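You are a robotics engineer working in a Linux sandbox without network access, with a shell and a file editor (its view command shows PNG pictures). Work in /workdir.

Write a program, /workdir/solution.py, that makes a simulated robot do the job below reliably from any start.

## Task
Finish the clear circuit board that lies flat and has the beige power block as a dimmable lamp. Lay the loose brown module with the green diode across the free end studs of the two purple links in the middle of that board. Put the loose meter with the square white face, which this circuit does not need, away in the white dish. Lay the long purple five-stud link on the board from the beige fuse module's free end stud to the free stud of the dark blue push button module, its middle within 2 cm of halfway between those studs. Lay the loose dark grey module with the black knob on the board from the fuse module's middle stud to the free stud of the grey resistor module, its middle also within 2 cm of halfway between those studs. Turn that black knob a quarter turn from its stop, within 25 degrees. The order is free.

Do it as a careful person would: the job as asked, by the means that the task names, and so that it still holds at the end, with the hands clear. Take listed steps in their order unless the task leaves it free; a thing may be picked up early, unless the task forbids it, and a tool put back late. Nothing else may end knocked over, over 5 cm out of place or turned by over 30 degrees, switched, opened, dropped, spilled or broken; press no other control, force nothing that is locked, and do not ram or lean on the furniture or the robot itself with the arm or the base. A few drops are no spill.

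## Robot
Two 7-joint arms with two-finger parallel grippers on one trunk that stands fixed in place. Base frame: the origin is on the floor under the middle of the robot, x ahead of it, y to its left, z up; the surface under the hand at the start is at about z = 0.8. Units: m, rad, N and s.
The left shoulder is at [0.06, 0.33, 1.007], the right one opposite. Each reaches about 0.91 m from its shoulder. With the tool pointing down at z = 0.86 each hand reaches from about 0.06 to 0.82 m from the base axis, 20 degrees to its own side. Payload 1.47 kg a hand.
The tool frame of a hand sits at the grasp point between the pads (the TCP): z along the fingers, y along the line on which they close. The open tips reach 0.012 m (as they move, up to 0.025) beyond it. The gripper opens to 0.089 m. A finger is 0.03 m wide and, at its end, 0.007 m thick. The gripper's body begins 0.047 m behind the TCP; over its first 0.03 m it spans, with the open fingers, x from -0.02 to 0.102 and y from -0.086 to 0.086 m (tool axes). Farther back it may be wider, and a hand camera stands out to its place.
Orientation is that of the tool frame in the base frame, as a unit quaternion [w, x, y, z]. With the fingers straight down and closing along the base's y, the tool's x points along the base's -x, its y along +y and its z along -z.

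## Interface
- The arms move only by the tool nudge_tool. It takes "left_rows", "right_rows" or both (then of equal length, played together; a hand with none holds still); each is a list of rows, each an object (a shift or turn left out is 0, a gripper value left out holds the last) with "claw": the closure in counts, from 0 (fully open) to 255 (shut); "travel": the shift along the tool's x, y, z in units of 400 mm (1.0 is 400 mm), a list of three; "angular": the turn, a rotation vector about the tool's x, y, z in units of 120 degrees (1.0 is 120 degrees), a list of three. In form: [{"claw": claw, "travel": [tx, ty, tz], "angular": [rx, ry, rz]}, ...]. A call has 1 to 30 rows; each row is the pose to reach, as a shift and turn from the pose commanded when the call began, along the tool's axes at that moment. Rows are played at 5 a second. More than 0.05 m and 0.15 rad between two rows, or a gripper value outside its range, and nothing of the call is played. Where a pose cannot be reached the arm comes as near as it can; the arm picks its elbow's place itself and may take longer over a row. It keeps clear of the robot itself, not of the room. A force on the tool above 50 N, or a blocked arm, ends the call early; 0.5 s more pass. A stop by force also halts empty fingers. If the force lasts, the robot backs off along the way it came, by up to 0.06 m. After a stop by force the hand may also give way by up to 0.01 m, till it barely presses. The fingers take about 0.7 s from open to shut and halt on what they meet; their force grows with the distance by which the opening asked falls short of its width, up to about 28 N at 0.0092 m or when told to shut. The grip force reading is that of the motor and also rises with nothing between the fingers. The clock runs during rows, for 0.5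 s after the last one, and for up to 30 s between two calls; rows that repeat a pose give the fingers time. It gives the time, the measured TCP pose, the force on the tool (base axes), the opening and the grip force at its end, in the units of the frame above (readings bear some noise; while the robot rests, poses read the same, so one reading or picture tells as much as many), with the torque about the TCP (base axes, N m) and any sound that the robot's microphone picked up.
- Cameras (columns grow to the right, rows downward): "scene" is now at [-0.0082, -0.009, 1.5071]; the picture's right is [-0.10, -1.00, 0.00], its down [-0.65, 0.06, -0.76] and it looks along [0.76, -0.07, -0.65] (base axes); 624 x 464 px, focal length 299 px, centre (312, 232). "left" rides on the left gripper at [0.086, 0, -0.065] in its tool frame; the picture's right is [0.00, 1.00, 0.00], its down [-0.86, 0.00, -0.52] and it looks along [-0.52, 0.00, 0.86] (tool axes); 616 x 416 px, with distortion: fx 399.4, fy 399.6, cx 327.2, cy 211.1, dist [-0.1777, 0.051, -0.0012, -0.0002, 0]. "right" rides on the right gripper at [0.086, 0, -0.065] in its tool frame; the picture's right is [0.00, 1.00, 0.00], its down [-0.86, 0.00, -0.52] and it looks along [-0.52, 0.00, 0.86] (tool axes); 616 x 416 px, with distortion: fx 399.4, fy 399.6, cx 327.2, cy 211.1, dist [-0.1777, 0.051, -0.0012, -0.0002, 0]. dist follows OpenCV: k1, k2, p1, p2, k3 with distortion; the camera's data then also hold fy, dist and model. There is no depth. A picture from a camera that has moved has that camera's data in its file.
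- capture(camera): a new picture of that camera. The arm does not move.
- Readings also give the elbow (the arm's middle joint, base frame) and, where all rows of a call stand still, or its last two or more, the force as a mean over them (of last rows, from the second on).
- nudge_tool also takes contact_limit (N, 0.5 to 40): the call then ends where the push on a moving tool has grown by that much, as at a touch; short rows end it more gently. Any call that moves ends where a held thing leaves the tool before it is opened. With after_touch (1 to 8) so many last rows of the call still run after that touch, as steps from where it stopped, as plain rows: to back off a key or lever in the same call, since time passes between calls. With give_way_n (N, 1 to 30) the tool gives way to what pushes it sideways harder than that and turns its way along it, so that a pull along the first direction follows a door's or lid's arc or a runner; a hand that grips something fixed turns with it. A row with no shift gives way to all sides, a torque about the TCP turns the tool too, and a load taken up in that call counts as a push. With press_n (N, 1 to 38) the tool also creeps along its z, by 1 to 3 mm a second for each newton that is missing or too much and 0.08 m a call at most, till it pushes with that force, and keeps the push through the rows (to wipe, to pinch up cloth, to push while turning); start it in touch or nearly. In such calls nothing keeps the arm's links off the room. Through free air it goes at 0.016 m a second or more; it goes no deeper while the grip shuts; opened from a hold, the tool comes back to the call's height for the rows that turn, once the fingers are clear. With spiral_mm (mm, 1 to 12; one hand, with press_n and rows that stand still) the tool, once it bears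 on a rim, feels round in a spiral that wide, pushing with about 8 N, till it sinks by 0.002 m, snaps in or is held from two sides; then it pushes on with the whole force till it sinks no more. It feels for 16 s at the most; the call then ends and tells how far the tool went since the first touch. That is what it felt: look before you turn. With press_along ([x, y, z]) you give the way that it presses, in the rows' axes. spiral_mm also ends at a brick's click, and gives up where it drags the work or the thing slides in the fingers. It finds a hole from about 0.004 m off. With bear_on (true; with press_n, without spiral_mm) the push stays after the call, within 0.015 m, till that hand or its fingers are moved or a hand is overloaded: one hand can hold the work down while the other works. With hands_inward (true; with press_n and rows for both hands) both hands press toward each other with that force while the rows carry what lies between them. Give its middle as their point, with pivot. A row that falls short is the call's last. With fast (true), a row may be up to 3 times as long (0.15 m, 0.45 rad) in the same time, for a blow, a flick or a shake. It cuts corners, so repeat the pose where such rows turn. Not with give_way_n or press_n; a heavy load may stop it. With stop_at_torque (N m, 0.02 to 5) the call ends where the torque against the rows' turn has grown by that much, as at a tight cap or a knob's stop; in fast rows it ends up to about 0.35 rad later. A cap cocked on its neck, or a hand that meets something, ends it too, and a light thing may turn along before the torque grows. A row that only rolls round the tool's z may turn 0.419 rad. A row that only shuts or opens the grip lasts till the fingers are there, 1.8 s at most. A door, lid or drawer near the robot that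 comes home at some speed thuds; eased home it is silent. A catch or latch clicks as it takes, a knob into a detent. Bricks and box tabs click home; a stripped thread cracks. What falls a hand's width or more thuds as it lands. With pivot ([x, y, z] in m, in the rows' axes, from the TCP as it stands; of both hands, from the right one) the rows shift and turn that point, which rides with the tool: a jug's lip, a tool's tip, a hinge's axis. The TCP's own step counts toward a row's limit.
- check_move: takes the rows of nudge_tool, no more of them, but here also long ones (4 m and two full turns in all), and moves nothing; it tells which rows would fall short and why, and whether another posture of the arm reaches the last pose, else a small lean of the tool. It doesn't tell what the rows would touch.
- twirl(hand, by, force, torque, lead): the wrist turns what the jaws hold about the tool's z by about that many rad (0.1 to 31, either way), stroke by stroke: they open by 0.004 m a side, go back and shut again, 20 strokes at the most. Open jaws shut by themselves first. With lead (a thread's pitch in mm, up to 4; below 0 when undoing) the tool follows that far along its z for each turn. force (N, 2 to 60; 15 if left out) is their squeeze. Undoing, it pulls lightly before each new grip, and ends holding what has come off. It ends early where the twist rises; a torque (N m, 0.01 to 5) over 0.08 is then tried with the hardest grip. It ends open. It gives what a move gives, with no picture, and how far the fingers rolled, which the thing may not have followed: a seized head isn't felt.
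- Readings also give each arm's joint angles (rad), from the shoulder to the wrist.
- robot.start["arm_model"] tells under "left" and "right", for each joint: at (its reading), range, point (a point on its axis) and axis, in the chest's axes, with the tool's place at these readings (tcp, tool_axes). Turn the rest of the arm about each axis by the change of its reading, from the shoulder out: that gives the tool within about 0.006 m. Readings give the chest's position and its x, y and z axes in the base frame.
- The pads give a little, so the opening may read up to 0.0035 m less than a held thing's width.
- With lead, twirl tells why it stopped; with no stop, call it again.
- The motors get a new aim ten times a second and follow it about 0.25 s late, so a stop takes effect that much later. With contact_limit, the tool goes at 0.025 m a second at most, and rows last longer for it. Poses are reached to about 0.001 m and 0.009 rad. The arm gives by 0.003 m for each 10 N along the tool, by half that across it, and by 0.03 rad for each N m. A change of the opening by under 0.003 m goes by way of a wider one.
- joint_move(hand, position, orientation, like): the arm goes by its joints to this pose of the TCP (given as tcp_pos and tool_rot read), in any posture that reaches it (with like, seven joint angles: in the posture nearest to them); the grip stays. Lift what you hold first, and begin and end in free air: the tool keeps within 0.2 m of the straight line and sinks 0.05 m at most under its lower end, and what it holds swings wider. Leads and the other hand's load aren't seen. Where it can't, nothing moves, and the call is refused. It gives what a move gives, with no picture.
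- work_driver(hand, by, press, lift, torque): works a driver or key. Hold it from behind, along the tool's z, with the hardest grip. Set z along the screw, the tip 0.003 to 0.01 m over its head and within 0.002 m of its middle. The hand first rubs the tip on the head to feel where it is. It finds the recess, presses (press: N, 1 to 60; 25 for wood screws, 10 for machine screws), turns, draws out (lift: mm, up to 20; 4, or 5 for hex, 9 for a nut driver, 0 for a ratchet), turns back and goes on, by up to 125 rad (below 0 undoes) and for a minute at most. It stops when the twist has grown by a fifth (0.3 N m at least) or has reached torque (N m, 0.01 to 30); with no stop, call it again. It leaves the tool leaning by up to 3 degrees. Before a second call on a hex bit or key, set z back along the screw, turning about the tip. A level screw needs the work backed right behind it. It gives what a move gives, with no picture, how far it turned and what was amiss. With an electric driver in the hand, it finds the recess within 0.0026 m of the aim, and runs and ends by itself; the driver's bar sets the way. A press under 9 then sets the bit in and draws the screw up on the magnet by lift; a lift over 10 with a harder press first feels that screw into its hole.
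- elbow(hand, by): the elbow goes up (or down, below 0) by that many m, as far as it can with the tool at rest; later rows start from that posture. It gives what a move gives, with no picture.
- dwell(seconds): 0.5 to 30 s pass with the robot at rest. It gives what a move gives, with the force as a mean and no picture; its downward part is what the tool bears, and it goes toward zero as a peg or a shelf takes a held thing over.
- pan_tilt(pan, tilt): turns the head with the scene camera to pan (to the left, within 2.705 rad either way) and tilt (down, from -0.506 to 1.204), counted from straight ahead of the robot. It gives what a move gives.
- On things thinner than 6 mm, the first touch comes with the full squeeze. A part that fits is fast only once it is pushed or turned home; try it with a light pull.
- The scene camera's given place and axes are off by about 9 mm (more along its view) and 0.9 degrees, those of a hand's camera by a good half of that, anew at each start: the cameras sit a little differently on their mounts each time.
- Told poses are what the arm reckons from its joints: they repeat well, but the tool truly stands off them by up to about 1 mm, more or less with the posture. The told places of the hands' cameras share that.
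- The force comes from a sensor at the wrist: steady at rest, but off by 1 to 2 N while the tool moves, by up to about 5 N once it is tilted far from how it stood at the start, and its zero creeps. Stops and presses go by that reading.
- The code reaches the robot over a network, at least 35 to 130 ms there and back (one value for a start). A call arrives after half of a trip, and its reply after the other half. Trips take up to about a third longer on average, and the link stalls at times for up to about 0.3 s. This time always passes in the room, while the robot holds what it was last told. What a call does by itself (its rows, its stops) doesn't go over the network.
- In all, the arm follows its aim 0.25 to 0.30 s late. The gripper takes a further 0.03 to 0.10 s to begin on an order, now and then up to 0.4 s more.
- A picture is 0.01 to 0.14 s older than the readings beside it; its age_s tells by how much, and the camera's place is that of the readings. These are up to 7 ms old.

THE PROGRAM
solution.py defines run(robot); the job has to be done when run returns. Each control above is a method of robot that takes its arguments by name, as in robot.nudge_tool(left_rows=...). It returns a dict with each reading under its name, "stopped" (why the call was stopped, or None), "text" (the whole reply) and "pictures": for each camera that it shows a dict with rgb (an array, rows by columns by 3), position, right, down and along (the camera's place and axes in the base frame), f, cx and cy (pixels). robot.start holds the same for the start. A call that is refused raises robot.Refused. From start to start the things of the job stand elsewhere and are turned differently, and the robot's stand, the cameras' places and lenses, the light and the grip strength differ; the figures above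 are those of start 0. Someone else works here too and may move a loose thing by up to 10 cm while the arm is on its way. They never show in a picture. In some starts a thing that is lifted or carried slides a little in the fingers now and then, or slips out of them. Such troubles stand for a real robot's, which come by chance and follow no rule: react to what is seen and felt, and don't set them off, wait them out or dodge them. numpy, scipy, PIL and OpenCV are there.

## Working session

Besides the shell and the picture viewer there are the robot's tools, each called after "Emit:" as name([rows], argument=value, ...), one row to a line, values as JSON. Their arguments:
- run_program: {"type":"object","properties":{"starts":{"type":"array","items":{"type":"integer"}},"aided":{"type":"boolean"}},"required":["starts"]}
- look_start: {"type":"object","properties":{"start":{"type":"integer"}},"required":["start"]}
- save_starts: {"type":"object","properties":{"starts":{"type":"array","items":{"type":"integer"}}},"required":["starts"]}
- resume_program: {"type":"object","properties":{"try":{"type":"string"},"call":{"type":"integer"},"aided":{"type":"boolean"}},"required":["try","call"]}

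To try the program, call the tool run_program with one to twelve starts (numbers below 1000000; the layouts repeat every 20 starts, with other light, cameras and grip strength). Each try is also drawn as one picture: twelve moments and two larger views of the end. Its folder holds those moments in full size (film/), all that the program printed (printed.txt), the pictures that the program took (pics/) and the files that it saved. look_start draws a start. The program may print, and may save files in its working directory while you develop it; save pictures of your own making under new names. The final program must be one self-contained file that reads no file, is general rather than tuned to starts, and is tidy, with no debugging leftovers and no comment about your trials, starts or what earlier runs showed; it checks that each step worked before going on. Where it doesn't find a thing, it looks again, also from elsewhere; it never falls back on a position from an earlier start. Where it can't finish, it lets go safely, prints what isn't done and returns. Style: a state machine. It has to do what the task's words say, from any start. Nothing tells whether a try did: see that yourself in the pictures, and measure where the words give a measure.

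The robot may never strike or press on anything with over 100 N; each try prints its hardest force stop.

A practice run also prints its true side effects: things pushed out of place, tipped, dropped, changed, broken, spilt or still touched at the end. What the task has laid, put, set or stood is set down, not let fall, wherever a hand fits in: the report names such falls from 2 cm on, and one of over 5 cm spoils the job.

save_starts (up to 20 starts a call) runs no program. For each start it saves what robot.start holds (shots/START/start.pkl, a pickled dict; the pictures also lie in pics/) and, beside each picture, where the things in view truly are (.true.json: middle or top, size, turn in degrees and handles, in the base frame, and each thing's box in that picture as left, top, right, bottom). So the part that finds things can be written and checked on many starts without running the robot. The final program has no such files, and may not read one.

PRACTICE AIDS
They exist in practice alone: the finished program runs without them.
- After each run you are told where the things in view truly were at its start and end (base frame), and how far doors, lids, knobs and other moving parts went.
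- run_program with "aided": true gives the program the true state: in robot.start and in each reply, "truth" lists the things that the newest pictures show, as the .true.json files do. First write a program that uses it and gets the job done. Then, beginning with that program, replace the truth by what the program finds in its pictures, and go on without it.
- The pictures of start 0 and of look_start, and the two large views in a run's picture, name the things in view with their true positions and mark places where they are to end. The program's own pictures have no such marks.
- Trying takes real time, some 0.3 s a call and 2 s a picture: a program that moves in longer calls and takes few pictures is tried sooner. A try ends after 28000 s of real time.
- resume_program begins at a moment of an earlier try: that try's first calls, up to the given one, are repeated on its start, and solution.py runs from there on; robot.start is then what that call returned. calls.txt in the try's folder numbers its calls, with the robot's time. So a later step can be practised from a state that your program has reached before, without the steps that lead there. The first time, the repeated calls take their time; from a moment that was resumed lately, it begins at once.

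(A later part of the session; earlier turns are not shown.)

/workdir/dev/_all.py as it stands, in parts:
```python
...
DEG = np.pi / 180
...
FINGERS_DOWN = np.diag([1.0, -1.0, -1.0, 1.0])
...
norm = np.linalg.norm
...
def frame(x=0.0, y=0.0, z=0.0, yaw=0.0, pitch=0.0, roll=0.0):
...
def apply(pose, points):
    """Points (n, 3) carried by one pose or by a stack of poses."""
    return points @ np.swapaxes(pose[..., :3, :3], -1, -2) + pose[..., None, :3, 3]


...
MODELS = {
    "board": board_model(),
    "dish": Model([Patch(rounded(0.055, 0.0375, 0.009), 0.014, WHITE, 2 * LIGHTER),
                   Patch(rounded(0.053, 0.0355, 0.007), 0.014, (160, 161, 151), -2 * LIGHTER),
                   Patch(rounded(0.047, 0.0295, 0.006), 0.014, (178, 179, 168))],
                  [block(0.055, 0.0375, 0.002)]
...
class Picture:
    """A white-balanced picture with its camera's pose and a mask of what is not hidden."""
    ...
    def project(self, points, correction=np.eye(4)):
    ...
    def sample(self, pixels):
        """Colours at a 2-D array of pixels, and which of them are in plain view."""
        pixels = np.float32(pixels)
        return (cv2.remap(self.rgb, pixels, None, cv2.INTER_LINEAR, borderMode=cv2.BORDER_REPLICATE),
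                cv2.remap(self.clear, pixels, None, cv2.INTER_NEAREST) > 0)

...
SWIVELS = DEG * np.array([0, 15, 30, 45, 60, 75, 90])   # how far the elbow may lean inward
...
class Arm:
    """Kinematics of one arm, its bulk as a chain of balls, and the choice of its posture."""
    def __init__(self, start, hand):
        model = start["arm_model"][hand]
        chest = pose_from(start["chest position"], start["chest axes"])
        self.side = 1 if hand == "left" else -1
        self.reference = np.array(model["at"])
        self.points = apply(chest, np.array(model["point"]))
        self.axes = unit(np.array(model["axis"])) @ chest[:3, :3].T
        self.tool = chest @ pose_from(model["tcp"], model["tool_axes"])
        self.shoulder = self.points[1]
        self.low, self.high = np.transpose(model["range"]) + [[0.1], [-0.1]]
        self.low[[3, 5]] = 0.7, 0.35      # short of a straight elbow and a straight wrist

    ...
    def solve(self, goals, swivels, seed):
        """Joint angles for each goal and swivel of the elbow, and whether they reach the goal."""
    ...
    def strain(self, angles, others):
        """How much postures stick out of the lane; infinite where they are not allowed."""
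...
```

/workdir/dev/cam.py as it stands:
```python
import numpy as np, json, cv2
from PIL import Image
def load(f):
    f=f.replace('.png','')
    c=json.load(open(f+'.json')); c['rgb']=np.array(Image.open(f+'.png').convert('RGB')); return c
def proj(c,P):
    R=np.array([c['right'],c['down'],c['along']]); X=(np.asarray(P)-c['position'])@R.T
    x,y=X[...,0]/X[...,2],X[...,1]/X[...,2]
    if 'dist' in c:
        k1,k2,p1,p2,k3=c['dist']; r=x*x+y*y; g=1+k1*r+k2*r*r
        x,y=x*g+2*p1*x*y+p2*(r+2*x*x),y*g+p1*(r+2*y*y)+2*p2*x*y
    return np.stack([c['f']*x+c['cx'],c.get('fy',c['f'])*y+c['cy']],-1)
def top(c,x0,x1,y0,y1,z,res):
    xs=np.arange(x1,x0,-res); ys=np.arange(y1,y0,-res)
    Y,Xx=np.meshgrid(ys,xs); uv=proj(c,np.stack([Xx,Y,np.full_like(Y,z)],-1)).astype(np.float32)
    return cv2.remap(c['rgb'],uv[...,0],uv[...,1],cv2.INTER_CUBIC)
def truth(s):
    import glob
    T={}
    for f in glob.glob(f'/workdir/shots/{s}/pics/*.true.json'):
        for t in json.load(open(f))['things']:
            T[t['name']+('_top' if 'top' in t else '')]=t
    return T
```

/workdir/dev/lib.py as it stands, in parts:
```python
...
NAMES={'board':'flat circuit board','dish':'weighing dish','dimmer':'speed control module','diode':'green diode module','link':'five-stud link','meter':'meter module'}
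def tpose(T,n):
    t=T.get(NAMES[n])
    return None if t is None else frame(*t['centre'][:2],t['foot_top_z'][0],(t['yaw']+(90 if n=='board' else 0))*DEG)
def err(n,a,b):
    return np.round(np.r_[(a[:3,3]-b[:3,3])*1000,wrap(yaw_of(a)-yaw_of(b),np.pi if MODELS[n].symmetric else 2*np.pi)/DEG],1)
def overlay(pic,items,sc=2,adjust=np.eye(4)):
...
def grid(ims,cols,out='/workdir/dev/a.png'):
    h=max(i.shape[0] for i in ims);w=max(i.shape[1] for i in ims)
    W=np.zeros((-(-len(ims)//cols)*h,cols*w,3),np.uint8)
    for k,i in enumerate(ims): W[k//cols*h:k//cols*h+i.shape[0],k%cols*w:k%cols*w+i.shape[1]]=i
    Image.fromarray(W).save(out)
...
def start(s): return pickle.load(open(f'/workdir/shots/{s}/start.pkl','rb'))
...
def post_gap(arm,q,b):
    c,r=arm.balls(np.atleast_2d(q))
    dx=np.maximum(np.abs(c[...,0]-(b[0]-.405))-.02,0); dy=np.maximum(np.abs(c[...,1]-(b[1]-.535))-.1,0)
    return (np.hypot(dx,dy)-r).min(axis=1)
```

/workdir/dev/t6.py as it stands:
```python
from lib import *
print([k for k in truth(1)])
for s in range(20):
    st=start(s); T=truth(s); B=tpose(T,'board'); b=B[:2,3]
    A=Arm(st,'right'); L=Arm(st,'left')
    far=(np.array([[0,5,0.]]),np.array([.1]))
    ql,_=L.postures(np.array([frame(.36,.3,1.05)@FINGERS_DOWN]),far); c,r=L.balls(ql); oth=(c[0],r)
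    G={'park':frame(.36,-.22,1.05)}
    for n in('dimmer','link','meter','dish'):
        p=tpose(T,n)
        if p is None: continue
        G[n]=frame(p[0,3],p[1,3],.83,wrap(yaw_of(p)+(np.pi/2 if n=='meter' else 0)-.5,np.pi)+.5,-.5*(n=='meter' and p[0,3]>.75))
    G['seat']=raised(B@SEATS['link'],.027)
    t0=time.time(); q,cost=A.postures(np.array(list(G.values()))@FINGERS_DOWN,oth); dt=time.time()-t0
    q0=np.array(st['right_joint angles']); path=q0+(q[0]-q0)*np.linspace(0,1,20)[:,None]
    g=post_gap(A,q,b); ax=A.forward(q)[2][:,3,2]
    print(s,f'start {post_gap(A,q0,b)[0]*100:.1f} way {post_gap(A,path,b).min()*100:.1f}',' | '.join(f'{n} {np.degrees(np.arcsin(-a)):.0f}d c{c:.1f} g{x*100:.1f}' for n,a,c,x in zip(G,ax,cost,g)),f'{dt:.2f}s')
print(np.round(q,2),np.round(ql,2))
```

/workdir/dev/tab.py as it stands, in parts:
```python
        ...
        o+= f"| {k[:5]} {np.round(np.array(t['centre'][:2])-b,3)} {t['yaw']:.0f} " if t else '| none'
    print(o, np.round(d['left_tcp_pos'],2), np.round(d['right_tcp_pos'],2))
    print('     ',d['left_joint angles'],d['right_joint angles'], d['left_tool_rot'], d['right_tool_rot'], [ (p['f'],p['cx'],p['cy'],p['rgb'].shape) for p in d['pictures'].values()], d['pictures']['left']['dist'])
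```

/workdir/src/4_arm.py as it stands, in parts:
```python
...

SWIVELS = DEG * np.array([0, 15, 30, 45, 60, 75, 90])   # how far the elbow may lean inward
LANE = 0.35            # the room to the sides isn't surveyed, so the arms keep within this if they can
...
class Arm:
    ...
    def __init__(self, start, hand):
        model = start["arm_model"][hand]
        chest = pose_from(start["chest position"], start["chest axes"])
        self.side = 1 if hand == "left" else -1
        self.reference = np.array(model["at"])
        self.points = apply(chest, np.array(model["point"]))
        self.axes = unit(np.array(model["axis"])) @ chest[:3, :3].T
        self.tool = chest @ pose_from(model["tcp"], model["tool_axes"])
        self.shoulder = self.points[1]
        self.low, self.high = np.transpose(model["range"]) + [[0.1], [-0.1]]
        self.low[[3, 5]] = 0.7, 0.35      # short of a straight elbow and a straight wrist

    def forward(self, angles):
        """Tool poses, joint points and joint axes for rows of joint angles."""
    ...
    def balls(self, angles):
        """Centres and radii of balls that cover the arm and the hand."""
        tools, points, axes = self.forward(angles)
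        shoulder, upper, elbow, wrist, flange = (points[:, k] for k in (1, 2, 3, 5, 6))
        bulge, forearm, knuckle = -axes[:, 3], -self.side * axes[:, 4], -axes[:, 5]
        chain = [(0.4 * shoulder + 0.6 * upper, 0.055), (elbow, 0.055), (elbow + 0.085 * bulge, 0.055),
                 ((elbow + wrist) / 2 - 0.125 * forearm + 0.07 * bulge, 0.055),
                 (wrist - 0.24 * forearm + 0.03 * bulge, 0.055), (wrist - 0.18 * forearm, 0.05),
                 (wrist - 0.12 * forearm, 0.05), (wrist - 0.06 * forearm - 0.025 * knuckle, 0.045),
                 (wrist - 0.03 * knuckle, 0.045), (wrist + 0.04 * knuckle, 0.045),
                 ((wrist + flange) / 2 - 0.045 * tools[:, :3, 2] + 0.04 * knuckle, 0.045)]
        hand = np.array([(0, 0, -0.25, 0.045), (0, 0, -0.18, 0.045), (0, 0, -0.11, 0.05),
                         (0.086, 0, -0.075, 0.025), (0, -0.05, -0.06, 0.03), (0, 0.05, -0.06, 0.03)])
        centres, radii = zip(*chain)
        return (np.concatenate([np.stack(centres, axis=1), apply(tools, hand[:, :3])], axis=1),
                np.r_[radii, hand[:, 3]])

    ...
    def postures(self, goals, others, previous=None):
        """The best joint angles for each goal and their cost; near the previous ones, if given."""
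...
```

Emit:
save_starts(starts=[20,21,22,23,24,25,26,27,28,29,30,31,32,33,34,35,36,37,38,39])

```text
shots/20: start.pkl, pics/000_scene.true.json, pics/000_right.true.json, pics/000_left.true.json
shots/21: start.pkl, pics/000_scene.true.json, pics/000_right.true.json, pics/000_left.true.json
shots/22: start.pkl, pics/000_scene.true.json, pics/000_right.true.json, pics/000_left.true.json
shots/23: start.pkl, pics/000_scene.true.json, pics/000_right.true.json, pics/000_left.true.json
shots/24: start.pkl, pics/000_scene.true.json, pics/000_right.true.json, pics/000_left.true.json
shots/25: start.pkl, pics/000_scene.true.json, pics/000_right.true.json, pics/000_left.true.json
shots/26: start.pkl, pics/000_scene.true.json, pics/000_right.true.json, pics/000_left.true.json
shots/27: start.pkl, pics/000_scene.true.json, pics/000_right.true.json, pics/000_left.true.json
shots/28: start.pkl, pics/000_scene.true.json, pics/000_right.true.json, pics/000_left.true.json
shots/29: start.pkl, pics/000_scene.true.json, pics/000_right.true.json, pics/000_left.true.json
shots/30: start.pkl, pics/000_scene.true.json, pics/000_right.true.json, pics/000_left.true.json
shots/31: start.pkl, pics/000_scene.true.json, pics/000_right.true.json, pics/000_left.true.json
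shots/32: start.pkl, pics/000_scene.true.json, pics/000_right.true.json, pics/000_left.true.json
shots/33: start.pkl, pics/000_scene.true.json, pics/000_right.true.json, pics/000_left.true.json
shots/34: start.pkl, pics/000_scene.true.json, pics/000_right.true.json, pics/000_left.true.json
shots/35: start.pkl, pics/000_scene.true.json, pics/000_right.true.json, pics/000_left.true.json
shots/36: start.pkl, pics/000_scene.true.json, pics/000_right.true.json, pics/000_left.true.json
shots/37: start.pkl, pics/000_scene.true.json, pics/000_right.true.json, pics/000_left.true.json
shots/38: start.pkl, pics/000_scene.true.json, pics/000_right.true.json, pics/000_left.true.json
shots/39: start.pkl, pics/000_scene.true.json, pics/000_right.true.json, pics/000_left.true.json
```

```bash
cd /workdir && cat > dev/t7.py <<'EOF'
from lib import *
far=(np.array([[0,5,0.]]),np.array([.1]))
for s in range(20):
    a,b=start(s),start(s+20); Ta,Tb=truth(s),truth(s+20)
    print(s,np.round(np.subtract(a['right_tcp_pos'],b['right_tcp_pos']),3),np.round(np.subtract(a['left_tcp_pos'],b['left_tcp_pos']),3),a['head pan, tilt'],b['head pan, tilt'],[np.abs(err(n,tpose(Ta,n),tpose(Tb,n))).max() for n in MODELS if tpose(Ta,n) is not None and tpose(Tb,n) is not None], b['chest position'])
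A=Arm(start(2),'right')
for t in [(.3,-.1,1.05),(.3,-.15,.95),(.36,-.22,1.05),(.3,-.2,1.0),(.42,-.06,.83),(.5,-.06,.83)]:
  for seed in [(0.3, 0.5, 0, 1.6, 0, 1.1, 0),(0,-.5,0,2,0,1.4,0)]:
    q,ok=A.solve(np.array([frame(*t)@FINGERS_DOWN]*7),SWIVELS,seed); print(t); print(np.c_[np.round(q,2),ok,np.round(A.strain(q,far),2)][:5])
EOF
cd dev && python3 t7.py
```

```text
0 [0.024 0.034 0.019] [ 0.004 -0.016 -0.023] [-0.096, 0.709] [-0.185, 0.86] [np.float64(0.0), np.float64(0.0), np.float64(0.0), np.float64(0.0), np.float64(0.0), np.float64(0.0)] [-0.0, 0.0001, 1.0068]
1 [ 0.051 -0.051 -0.038] [ 0.009 -0.052 -0.051] [-0.024, 0.764] [-0.096, 0.766] [np.float64(0.0), np.float64(0.0), np.float64(0.0), np.float64(0.0), np.float64(0.0)] [-0.0001, -0.0, 1.0069]
2 [ 0.037 -0.071  0.016] [ 0.015  0.468 -0.086] [0.127, 0.89] [-0.384, 1.086] [np.float64(0.0), np.float64(0.0), np.float64(0.0), np.float64(0.0), np.float64(0.0), np.float64(0.0)] [0.0001, -0.0, 1.007]
3 [-0.001 -0.003 -0.025] [-0.128  0.041  0.068] [-0.274, 0.873] [-0.244, 0.749] [np.float64(0.0), np.float64(0.0), np.float64(0.0), np.float64(0.0), np.float64(0.0), np.float64(0.0)] [0.0, 0.0001, 1.0072]
4 [ 0.007  0.01  -0.027] [-0.     0.    -0.014] [-0.377, 0.773] [-0.438, 0.752] [np.float64(0.0), np.float64(0.0), np.float64(0.0), np.float64(0.0), np.float64(0.0), np.float64(0.0)] [0.0001, -0.0001, 1.0071]
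5 [-0.054  0.049  0.064] [-0.087  0.055  0.001] [-0.127, 1.014] [-0.202, 0.972] [np.float64(0.0), np.float64(0.0), np.float64(0.0), np.float64(0.0), np.float64(0.0), np.float64(0.0)] [-0.0001, 0.0, 1.0068]
6 [-0.058  0.043  0.047] [-0.082 -0.549  0.057] [-0.133, 0.695] [-0.059, 0.949] [np.float64(1.0), np.float64(1.0), np.float64(0.0), np.float64(0.0), np.float64(0.0), np.float64(0.0)] [-0.0002, -0.0002, 1.0071]
7 [-0.081  0.075  0.041] [ 0.     0.    -0.041] [-0.187, 0.913] [-0.276, 0.766] [np.float64(0.0), np.float64(0.0), np.float64(0.0), np.float64(0.0), np.float64(0.0), np.float64(0.0)] [-0.0, 0.0, 1.0069]
8 [-0.003 -0.005 -0.003] [ 0.053 -0.463  0.053] [-0.127, 1.052] [-0.202, 0.852] [np.float64(0.0), np.float64(0.0), np.float64(0.0), np.float64(0.0), np.float64(0.0), np.float64(0.0)] [0.0001, -0.0, 1.007]
9 [-0.036 -0.064  0.028] [-0.018 -0.425  0.009] [-0.152, 0.799] [0.03, 0.801] [np.float64(0.0), np.float64(0.0), np.float64(0.0), np.float64(0.0), np.float64(0.0), np.float64(0.0)] [-0.0, -0.0001, 1.0071]
10 [ 0.039 -0.067 -0.052] [-0.014 -0.498 -0.022] [-0.375, 0.99] [0.024, 0.819] [np.float64(0.0), np.float64(0.0), np.float64(0.0), np.float64(0.0), np.float64(0.0), np.float64(0.0)] [-0.0, -0.0001, 1.007]
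11 [ 0.027  0.041 -0.008] [-0.001 -0.001 -0.036] [0.084, 0.852] [-0.342, 0.742] [np.float64(0.0), np.float64(0.0), np.float64(0.0), np.float64(0.0), np.float64(0.0), np.float64(0.0)] [0.0002, -0.0002, 1.007]
12 [-0.001 -0.002 -0.016] [ 0.001 -0.003 -0.005] [-0.274, 0.763] [-0.382, 0.937] [np.float64(0.0), np.float64(0.0), np.float64(0.0), np.float64(0.0), np.float64(0.0), np.float64(0.0)] [0.0001, -0.0001, 1.0072]
13 [-0.055  0.046  0.066] [ 0.003 -0.019 -0.118] [-0.382, 0.864] [-0.157, 0.838] [np.float64(0.0), np.float64(0.0), np.float64(0.0), np.float64(0.0), np.float64(0.0)] [-0.0001, -0.0002, 1.0069]
14 [ 0.012  0.02  -0.031] [-0.004  0.014  0.001] [0.096, 0.784] [-0.082, 0.833] [np.float64(0.0), np.float64(0.0), np.float64(0.0), np.float64(0.0), np.float64(0.0), np.float64(0.0)] [0.0002, 0.0, 1.0071]
15 [ 0.009  0.016 -0.011] [-0.    -0.     0.033] [0.049, 1.012] [0.086, 0.976] [np.float64(1.0), np.float64(0.0), np.float64(0.0), np.float64(0.0), np.float64(0.0), np.float64(0.0)] [0.0001, -0.0001, 1.007]
16 [ 0.035 -0.083 -0.061] [ 0.012  0.436 -0.014] [-0.262, 1.061] [-0.059, 0.881] [np.float64(0.0), np.float64(0.0), np.float64(0.0), np.float64(0.0), np.float64(0.0), np.float64(0.0)] [-0.0001, -0.0001, 1.0071]
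17 [ 0.092  0.022 -0.093] [-0.006  0.019 -0.083] [0.225, 0.934] [0.04, 0.88] [np.float64(0.0), np.float64(0.0), np.float64(0.0), np.float64(0.0), np.float64(0.0), np.float64(0.0)] [0.0, 0.0001, 1.0069]
18 [ 0.024 -0.086 -0.022] [-0.026 -0.456 -0.016] [-0.255, 0.885] [-0.459, 1.026] [np.float64(0.0), np.float64(0.0), np.float64(0.0), np.float64(0.0), np.float64(0.0)] [0.0002, 0.0001, 1.0071]
19 [-0.071  0.018  0.064] [-0.01   0.036 -0.045] [-0.23, 0.756] [-0.323, 0.853] [np.float64(0.0), np.float64(1.0), np.float64(0.0), np.float64(0.0), np.float64(0.0), np.float64(0.0)] [-0.0002, 0.0001, 1.0071]
(0.3, -0.1, 1.05)
[[ 0.76 -0.5   0.    2.27 -0.    1.37  0.76  1.    0.02]
 [ 0.13 -0.58  0.48  2.26  0.26  1.41  0.5   1.    0.  ]
 [ 2.86  0.76 -2.41  2.24  0.48  1.52  0.27  1.    0.  ]
 [ 2.6   0.94 -2.31  2.22  0.64  1.65  0.1   1.     inf]
 [ 2.42  1.11 -2.29  2.2   0.77  1.79 -0.04  1.     inf]]
(0.3, -0.1, 1.05)
[[ 0.76 -0.5   0.    2.27 -0.    1.37  0.76  1.    0.02]
 [ 0.13 -0.58  0.48  2.26  0.26  1.41  0.5   1.    0.  ]
 [-0.28 -0.76  0.74  2.24  0.48  1.51  0.27  1.    0.  ]
 [-0.54 -0.94  0.83  2.22  0.64  1.65  0.1   1.     inf]
 [-0.72 -1.11  0.86  2.2   0.77  1.79 -0.04  1.     inf]]
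(0.3, -0.15, 0.95)
[[ 0.64 -0.58  0.    2.62 -0.    1.11  0.64  1.    0.  ]
 [ 3.29  0.64 -2.7   2.61  0.29  1.15  0.38  1.     inf]
 [ 2.92  0.8  -2.41  2.58  0.53  1.26  0.16  1.    0.  ]
 [ 2.67  1.   -2.25  2.56  0.72  1.41 -0.03  1.     inf]
 [ 2.48  1.2  -2.19  2.53  0.86  1.59 -0.17  1.     inf]]
(0.3, -0.15, 0.95)
[[ 0.64 -0.58  0.    2.62 -0.    1.11  0.64  1.    0.  ]
 [ 0.14 -0.64  0.44  2.61  0.29  1.15  0.39  1.    0.  ]
 [-0.23 -0.8   0.74  2.58  0.53  1.26  0.16  1.    0.  ]
 [-0.48 -1.    0.89  2.56  0.72  1.41 -0.03  1.     inf]
 [-0.66 -1.2   0.95  2.53  0.86  1.59 -0.17  1.     inf]]
(0.36, -0.22, 1.05)
[[ 0.35 -0.55  0.    2.31 -0.    1.38  0.35  1.    0.14]
 [ 2.89  0.62 -2.69  2.3   0.26  1.42  0.08  1.    0.  ]
 [ 2.48  0.79 -2.44  2.28  0.47  1.53 -0.15  1.    0.  ]
 [ 2.22  0.97 -2.34  2.25  0.64  1.66 -0.33  1.     inf]
 [ 2.03  1.13 -2.32  2.23  0.75  1.8  -0.47  1.     inf]]
(0.36, -0.22, 1.05)
[[ 0.35 -0.55  0.    2.31 -0.    1.38  0.35  1.    0.14]
 [-0.25 -0.62  0.45  2.3   0.26  1.42  0.08  1.    0.  ]
 [-0.66 -0.79  0.7   2.28  0.47  1.53 -0.15  1.    0.  ]
 [-0.92 -0.97  0.8   2.25  0.64  1.66 -0.33  1.     inf]
 [-1.11 -1.13  0.82  2.23  0.75  1.8  -0.47  1.     inf]]
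(0.3, -0.2, 1.0)
[[ 0.5  -0.72  0.    2.56 -0.    1.3   0.5   1.    0.  ]
 [ 0.01 -0.78  0.37  2.55  0.26  1.35  0.22  1.    0.  ]
 [ 2.78  0.93 -2.53  2.53  0.48  1.46 -0.02  1.    0.  ]
 [ 2.52  1.1  -2.4   2.5   0.64  1.6  -0.21  1.     inf]
 [ 2.33  1.26 -2.35  2.48  0.76  1.75 -0.36  1.     inf]]
(0.3, -0.2, 1.0)
[[ 0.5  -0.72  0.    2.56 -0.    1.3   0.5   1.    0.  ]
 [ 0.01 -0.78  0.37  2.55  0.26  1.35  0.22  1.    0.  ]
 [-0.36 -0.93  0.61  2.53  0.48  1.46 -0.02  1.    0.  ]
 [-0.62 -1.1   0.74  2.5   0.64  1.6  -0.21  1.     inf]
 [-0.82 -1.26  0.79  2.48  0.76  1.75 -0.36  1.     inf]]
(0.42, -0.06, 0.83)
[[ 0.64  0.15 -0.    2.3  -0.    0.7   0.64  1.    0.92]
 [ 1.69  0.3  -1.06  2.28  0.39  0.75  0.36  1.    0.  ]
 [ 1.91  0.54 -1.32  2.25  0.71  0.87  0.13  1.    0.  ]
 [ 1.98  0.79 -1.45  2.22  0.95  1.05 -0.02  1.     inf]
 [ 2.    1.04 -1.55  2.2   1.14  1.25 -0.13  1.     inf]]
(0.42, -0.06, 0.83)
[[ 0.64  0.15 -0.    2.3  -0.    0.7   0.64  1.    0.92]
 [-1.45 -0.3   2.08  2.28  0.39  0.75  0.36  1.    0.  ]
 [-1.23 -0.54  1.83  2.25  0.71  0.87  0.13  1.    0.  ]
 [-1.16 -0.79  1.7   2.22  0.95  1.05 -0.02  1.     inf]
 [-1.15 -1.04  1.6   2.2   1.14  1.25 -0.13  1.     inf]]
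(0.5, -0.06, 0.83)
[[ 0.55  0.33 -0.    2.03 -0.    0.78  0.55  1.    0.64]
 [ 1.19  0.42 -0.68  2.02  0.36  0.82  0.3   1.    0.  ]
 [ 1.5   0.61 -1.05  2.    0.67  0.93  0.09  1.    0.  ]
 [ 1.63  0.83 -1.27  1.97  0.92  1.09 -0.05  1.     inf]
 [ 1.69  1.06 -1.43  1.94  1.13  1.28 -0.15  1.     inf]]
(0.5, -0.06, 0.83)
[[ 0.55  0.33 -0.    2.03 -0.    0.78  0.55  1.    0.64]
 [-1.95 -0.42  2.46  2.02  0.36  0.82  0.3   1.    0.  ]
 [-1.64 -0.61  2.09  1.99  0.67  0.93  0.09  1.    0.  ]
 [-1.51 -0.83  1.87  1.97  0.92  1.09 -0.05  1.     inf]
 [-1.45 -1.06  1.71  1.94  1.13  1.28 -0.15  1.     inf]]
```

View /workdir/dev/b.png

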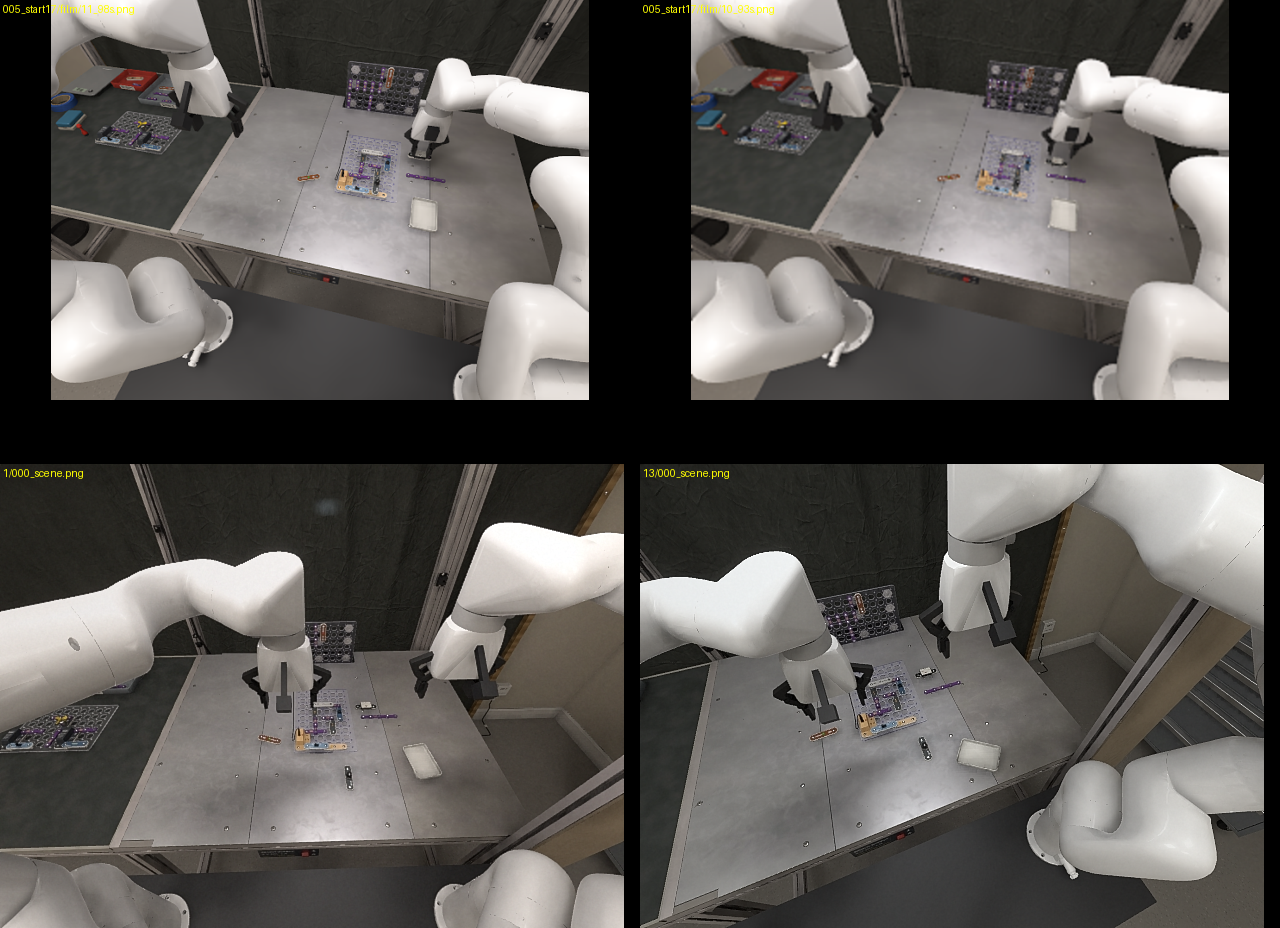

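```bash
cd /workdir && python3 - <<'EOF'
s=open('src/4_arm.py').read()
s=s.replace("np.array([0, 15, 30, 45, 60, 75, 90])","np.array([15, 25, 40, 55, 70, 85])")
s=s.replace("self.low[[3, 5]] = 0.7, 0.35      # short of a straight elbow and a straight wrist","self.low[[1, 3, 5]] = 0.15, 0.7, 0.35      # short of a straight shoulder, elbow and wrist")
s=s.replace("(0.3, 0.5, 0, 1.6, 0, 1.1, 0)","(1.3, 0.7, -1.0, 1.8, 0.5, 1.1, 0)")
open('src/4_arm.py','w').write(s)
s=open('dev/lib.py').read()
s=s.replace("    t=T.get(NAMES[n])\n","    t=T.get(NAMES[n])\n    if t is None and NAMES[n]+'_top' in T:\n        t=T[NAMES[n]+'_top']; return frame(*t['top'][:2],.8,t['yaw']*DEG)\n")
open('dev/lib.py','w').write(s)
EOF
cat > dev/t7.py <<'EOF'
from lib import *
print(truth(1)['weighing dish_top'], truth(0)['weighing dish'])
far=(np.array([[0,5,0.]]),np.array([.1]))
for h,TG in [('right',[(.36,-.22,1.05),(.4,-.22,1.05),(.4,-.2,1.0),(.38,-.22,1.0),(.36,-.2,.98)]),('left',[(.36,.3,1.05),(.38,.22,1.0),(.4,.3,1.0)])]:
  for t in TG:
    R=[]
    for s in range(40):
        st=start(s); b=tpose(truth(s%20),'board')[:2,3]
        A=Arm(st,h); q0=np.array(st[h+'_joint angles'])
        q,cost=A.postures(np.array([frame(*t)@FINGERS_DOWN]),far)
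        path=q0+(q[0]-q0)*np.linspace(0,1,20)[:,None]; g=post_gap(A,path,b); P=A.forward(path)[0][:,:3,3]
        dev=norm(P-np.linspace(P[0],P[-1],20),axis=1).max()
        R.append((g[0],g.min(),g.min()-g[0],-dev,P[:,2].min()))
    print(h,t,np.round(q[0],2),cost,np.round(np.min(R,axis=0),3))
EOF
cd dev && python3 t7.py
```

```text
{'name': 'weighing dish', 'top': [0.416, -0.33, 0.802], 'size': [0.1, 0.064], 'yaw': -171.0} {'name': 'weighing dish', 'centre': [0.497, -0.31, 0.807], 'size': [0.11, 0.075, 0.014], 'yaw': 141.0, 'tilt': 0, 'foot_top_z': [0.8, 0.814], 'box': [-11, 130, 51, 225]}
right (0.36, -0.22, 1.05) [ 2.89  0.62 -2.69  2.3   0.26  1.42  0.08] [0.02617994] [ 0.017 -0.029 -0.068 -0.177  0.895]
right (0.4, -0.22, 1.05) [ 2.75  0.5  -2.59  2.2   0.26  1.39  0.06] [0.02617994] [ 0.017 -0.03  -0.072 -0.166  0.906]
right (0.4, -0.2, 1.0) [ 2.8   0.47 -2.54  2.31  0.27  1.24  0.12] [0.02617994] [ 0.017 -0.031 -0.072 -0.162  0.884]
right (0.38, -0.22, 1.0) [ 2.86  0.55 -2.63  2.38  0.27  1.26  0.08] [0.02617994] [ 0.017 -0.03  -0.07  -0.172  0.877]
right (0.36, -0.2, 0.98) [ 2.69  0.68 -2.44  2.45  0.44  1.28 -0.  ] [0.04363323] [ 0.017 -0.022 -0.062 -0.171  0.85 ]
left (0.36, 0.3, 1.05) [ 2.67  0.68 -2.73  2.34  0.26  1.45 -0.18] [0.66602221] [ 0.415  0.415 -0.173 -0.182  0.88 ]
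left (0.38, 0.22, 1.0) [ 2.86  0.55 -2.63  2.38  0.27  1.26  0.08] [0.02617994] [ 0.415  0.404 -0.161 -0.161  0.874]
left (0.4, 0.3, 1.0) [ 2.6   0.54 -2.62  2.38  0.27  1.26 -0.17] [0.67264668] [ 0.415  0.415 -0.154 -0.156  0.876]
```

```bash
cd /workdir && python3 - <<'EOF'
s=open('src/4_arm.py').read()
s=s.replace("self.low[[1, 3, 5]] = 0.15, 0.7, 0.35      # short of a straight shoulder, elbow and wrist","self.high[1], self.low[3], self.low[5] = -0.15, 0.7, 0.35    # no straight shoulder, elbow or wrist")
s=s.replace("(1.3, 0.7, -1.0, 1.8, 0.5, 1.1, 0)","(-1.4, -0.7, 1.7, 1.9, 0.5, 1.1, 0)")
s=s.replace("chain = [(0.4 * shoulder + 0.6 * upper, 0.055),","chain = [(shoulder + 0.07 * axes[:, 1], 0.055),\n                 (0.65 * shoulder + 0.35 * upper + 0.065 * axes[:, 1], 0.055),\n                 (0.4 * shoulder + 0.6 * upper, 0.055),")
open('src/4_arm.py','w').write(s)
EOF
cd dev && python3 t7.py && python3 t6.py
```

```text
{'name': 'weighing dish', 'top': [0.416, -0.33, 0.802], 'size': [0.1, 0.064], 'yaw': -171.0} {'name': 'weighing dish', 'centre': [0.497, -0.31, 0.807], 'size': [0.11, 0.075, 0.014], 'yaw': 141.0, 'tilt': 0, 'foot_top_z': [0.8, 0.814], 'box': [-11, 130, 51, 225]}
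right (0.36, -0.22, 1.05) [-0.25 -0.62  0.45  2.3   0.26  1.42  0.08] [0.02617994] [ 0.017  0.017 -0.012 -0.068  1.05 ]
right (0.4, -0.22, 1.05) [-0.39 -0.5   0.55  2.2   0.26  1.39  0.06] [0.02617994] [ 0.017  0.017 -0.014 -0.077  1.05 ]
right (0.4, -0.2, 1.0) [-0.34 -0.47  0.6   2.31  0.27  1.24  0.12] [0.02617994] [ 0.017  0.017  0.    -0.08   1.   ]
right (0.38, -0.22, 1.0) [-0.29 -0.55  0.51  2.38  0.27  1.26  0.08] [0.02617994] [ 0.017  0.017 -0.014 -0.074  1.   ]
right (0.36, -0.2, 0.98) [-0.17 -0.57  0.49  2.46  0.28  1.21  0.15] [0.02617994] [ 0.017  0.017  0.    -0.072  0.98 ]
left (0.36, 0.3, 1.05) [-0.47 -0.68  0.41  2.34  0.26  1.45 -0.18] [0.66619194] [ 0.415  0.415 -0.078 -0.06   1.05 ]
left (0.38, 0.22, 1.0) [-0.28 -0.55  0.51  2.38  0.27  1.26  0.08] [0.02617994] [ 0.415  0.415 -0.143 -0.082  1.   ]
left (0.4, 0.3, 1.0) [-0.54 -0.54  0.52  2.37  0.27  1.26 -0.17] [0.67280132] [ 0.415  0.415 -0.087 -0.062  1.   ]
['green diode module', 'middle diode gap_top', 'meter module', 'weighing dish_top', 'five-stud link', 'flat circuit board', 'speed control module', 'speed knob', 'power plug', 'slide switch', 'slide switch module', 'power block', 'three-stud link', 'fuse module', 'two-stud link', 'clear spacer']
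0 start 5.0 way 5.0 park 15d c0.0 g17.5 | dimmer 25d c0.7 g16.0 | link 55d c0.5 g13.9 | meter 82d c0.6 g13.9 | dish 55d c1.3 g15.0 | seat 40d c0.6 g14.0 0.00s
1 start 3.4 way 3.4 park 15d c0.0 g18.2 | dimmer 15d c0.0 g13.6 | link 40d c0.6 g8.0 | meter 40d c0.6 g7.4 | dish 25d c1.9 g12.7 | seat 25d c0.7 g9.1 0.00s
2 start 1.7 way 1.7 park 15d c0.0 g17.6 | dimmer 25d c0.2 g15.2 | link 40d c0.6 g10.3 | meter 55d c0.5 g10.1 | dish 15d c0.0 g17.1 | seat 25d c0.6 g10.5 0.00s
3 start 4.4 way 4.4 park 15d c0.0 g17.5 | dimmer 25d c0.7 g16.0 | link 55d c0.5 g13.9 | meter 82d c0.6 g13.9 | dish 15d c0.0 g19.7 | seat 40d c0.6 g14.0 0.00s
4 start 11.8 way 11.5 park 15d c0.0 g18.3 | dimmer 25d c0.6 g22.5 | link 0d cinf g21.5 | meter 85d c0.5 g20.9 | dish 79d c7.5 g1.6 | seat 81d c0.5 g20.7 0.00s
5 start 4.1 way 4.1 park 15d c0.0 g12.6 | dimmer 25d c0.3 g10.4 | link 40d c0.6 g7.0 | meter 55d c0.5 g7.0 | dish 40d c3.0 g7.8 | seat 25d c0.6 g7.0 0.00s
6 start 7.5 way 7.1 park 15d c0.0 g7.8 | dimmer 25d c0.7 g14.4 | link 69d c0.5 g11.4 | meter 40d c0.5 g11.8 | dish 81d c3.1 g10.0 | seat 40d c0.5 g11.8 0.00s
7 start 12.5 way 12.5 park 15d c0.0 g23.2 | dimmer 25d c0.7 g25.0 | link 15d cinf g8.1 | meter 85d c0.5 g24.1 | dish 40d c0.9 g19.1 | seat 81d c0.5 g24.7 0.01s
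8 start 6.4 way 6.4 park 15d c0.0 g17.6 | dimmer 25d c0.2 g15.2 | link 40d c0.6 g10.2 | meter 55d c0.5 g10.1 | dish 15d c0.0 g14.4 | seat 25d c0.6 g10.5 0.00s
9 start 7.0 way 7.0 park 15d c0.0 g12.5 | dimmer 25d c0.7 g12.3 | link 40d c0.5 g11.5 | meter 82d c0.6 g9.6 | dish 40d c0.7 g12.4 | seat 25d c0.6 g11.5 0.00s
10 start 2.0 way 2.0 park 15d c0.0 g17.6 | dimmer 25d c0.2 g15.1 | link 40d c0.6 g10.2 | meter 55d c0.5 g10.0 | dish 15d c0.0 g17.6 | seat 25d c0.6 g10.4 0.00s
11 start 8.9 way 8.9 park 15d c0.0 g17.8 | dimmer 25d c0.7 g18.5 | link 82d c0.7 g16.2 | meter 55d c0.5 g18.2 | dish 25d c1.0 g10.5 | seat 40d c0.5 g18.2 0.00s
12 start 6.7 way 6.7 park 15d c0.0 g22.5 | dimmer 25d c0.6 g20.1 | link 55d c0.5 g17.2 | meter 82d c0.7 g17.2 | dish 79d c5.1 g12.7 | seat 40d c0.6 g17.5 0.00s
13 start 5.1 way 5.1 park 15d c0.0 g18.2 | dimmer 15d c0.0 g13.6 | link 40d c0.7 g8.7 | meter 40d c0.5 g7.4 | dish 15d c0.0 g15.5 | seat 25d c0.7 g9.1 0.00s
14 start 11.1 way 10.9 park 15d c0.0 g12.8 | dimmer 25d c0.7 g16.0 | link 82d c0.6 g13.1 | meter 40d c0.5 g14.5 | dish 25d c0.7 g14.6 | seat 40d c0.5 g14.9 0.00s
15 start 9.0 way 7.8 park 15d c0.0 g7.8 | dimmer 25d c0.7 g14.5 | link 69d c0.5 g11.5 | meter 40d c0.5 g11.9 | dish 55d c1.7 g6.6 | seat 40d c0.5 g11.8 0.00s
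16 start 3.6 way 3.6 park 15d c0.0 g12.7 | dimmer 25d c0.3 g10.4 | link 40d c0.6 g6.9 | meter 55d c0.5 g7.0 | dish 15d c0.0 g13.1 | seat 25d c0.6 g7.0 0.00s
17 start 3.9 way 3.9 park 15d c0.0 g12.7 | dimmer 25d c0.3 g10.4 | link 40d c0.6 g6.9 | meter 55d c0.5 g7.0 | dish 25d c0.7 g8.7 | seat 25d c0.6 g7.0 0.00s
18 start 1.8 way 1.8 park 15d c0.0 g17.6 | dimmer 25d c0.2 g15.2 | link 40d c0.6 g10.1 | meter 55d c0.5 g10.1 | dish 78d c8.1 g8.3 | seat 25d c0.6 g10.5 0.00s
19 start 3.4 way 3.4 park 15d c0.0 g12.6 | dimmer 25d c0.3 g10.4 | link 40d c0.6 g7.0 | meter 55d c0.5 g7.0 | dish 25d c0.0 g13.6 | seat 25d c0.6 g7.0 0.00s
[[-0.25 -0.62  0.45  2.3   0.26  1.42  0.08]
 [-1.27 -0.46  1.88  2.26  0.61  0.83  0.2 ]
 [-2.08 -0.84  2.11  1.67  0.8   1.11 -1.78]
 [-2.24 -1.13  2.01  1.24  1.    1.34 -0.18]
 [-0.81 -0.47  1.18  2.66  0.64  0.78  0.47]
 [-2.04 -0.66  2.39  1.69  0.52  1.    0.16]] [[-0.47 -0.68  0.41  2.34  0.26  1.45 -0.18]]
```

```bash
cd /workdir && python3 - <<'EOF'
s=open('src/4_arm.py').read()
s=s.replace("chain = [(shoulder + 0.07 * axes[:, 1], 0.055),\n                 (0.65 * shoulder + 0.35 * upper + 0.065 * axes[:, 1], 0.055),\n                 (0.4 * shoulder + 0.6 * upper, 0.055),","chain = [(0.4 * shoulder + 0.6 * upper, 0.055),")
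open('src/4_arm.py','w').write(s)
EOF
cat > dev/t8.py <<'EOF'
from lib import *
ims=[]
def rect(p,P,z):
    xs,ys=np.meshgrid(np.arange(-.09,.09,.0008),np.arange(-.07,.07,.0008))
    W=apply(P,np.stack([xs,ys,np.full_like(xs,z)],-1)); return np.uint8(np.clip(p.sample(p.project(W))[0],0,255))
for s in range(24):
    st=start(s); P=tpose(truth(s%20),'dish'); ims.append(rect(Picture(st['pictures']['scene']),P,.014))
for s in range(40):
    st=start(s); P=tpose(truth(s%20),'dish'); p=Picture(st['pictures']['right'])
    if p.sample(p.project(P[None,None,:3,3]))[1].all() and len(ims)<48: ims.append(rect(p,P,.014))
grid(ims,8)
EOF
cd dev && python3 t8.py
```

```text
(no output)
```

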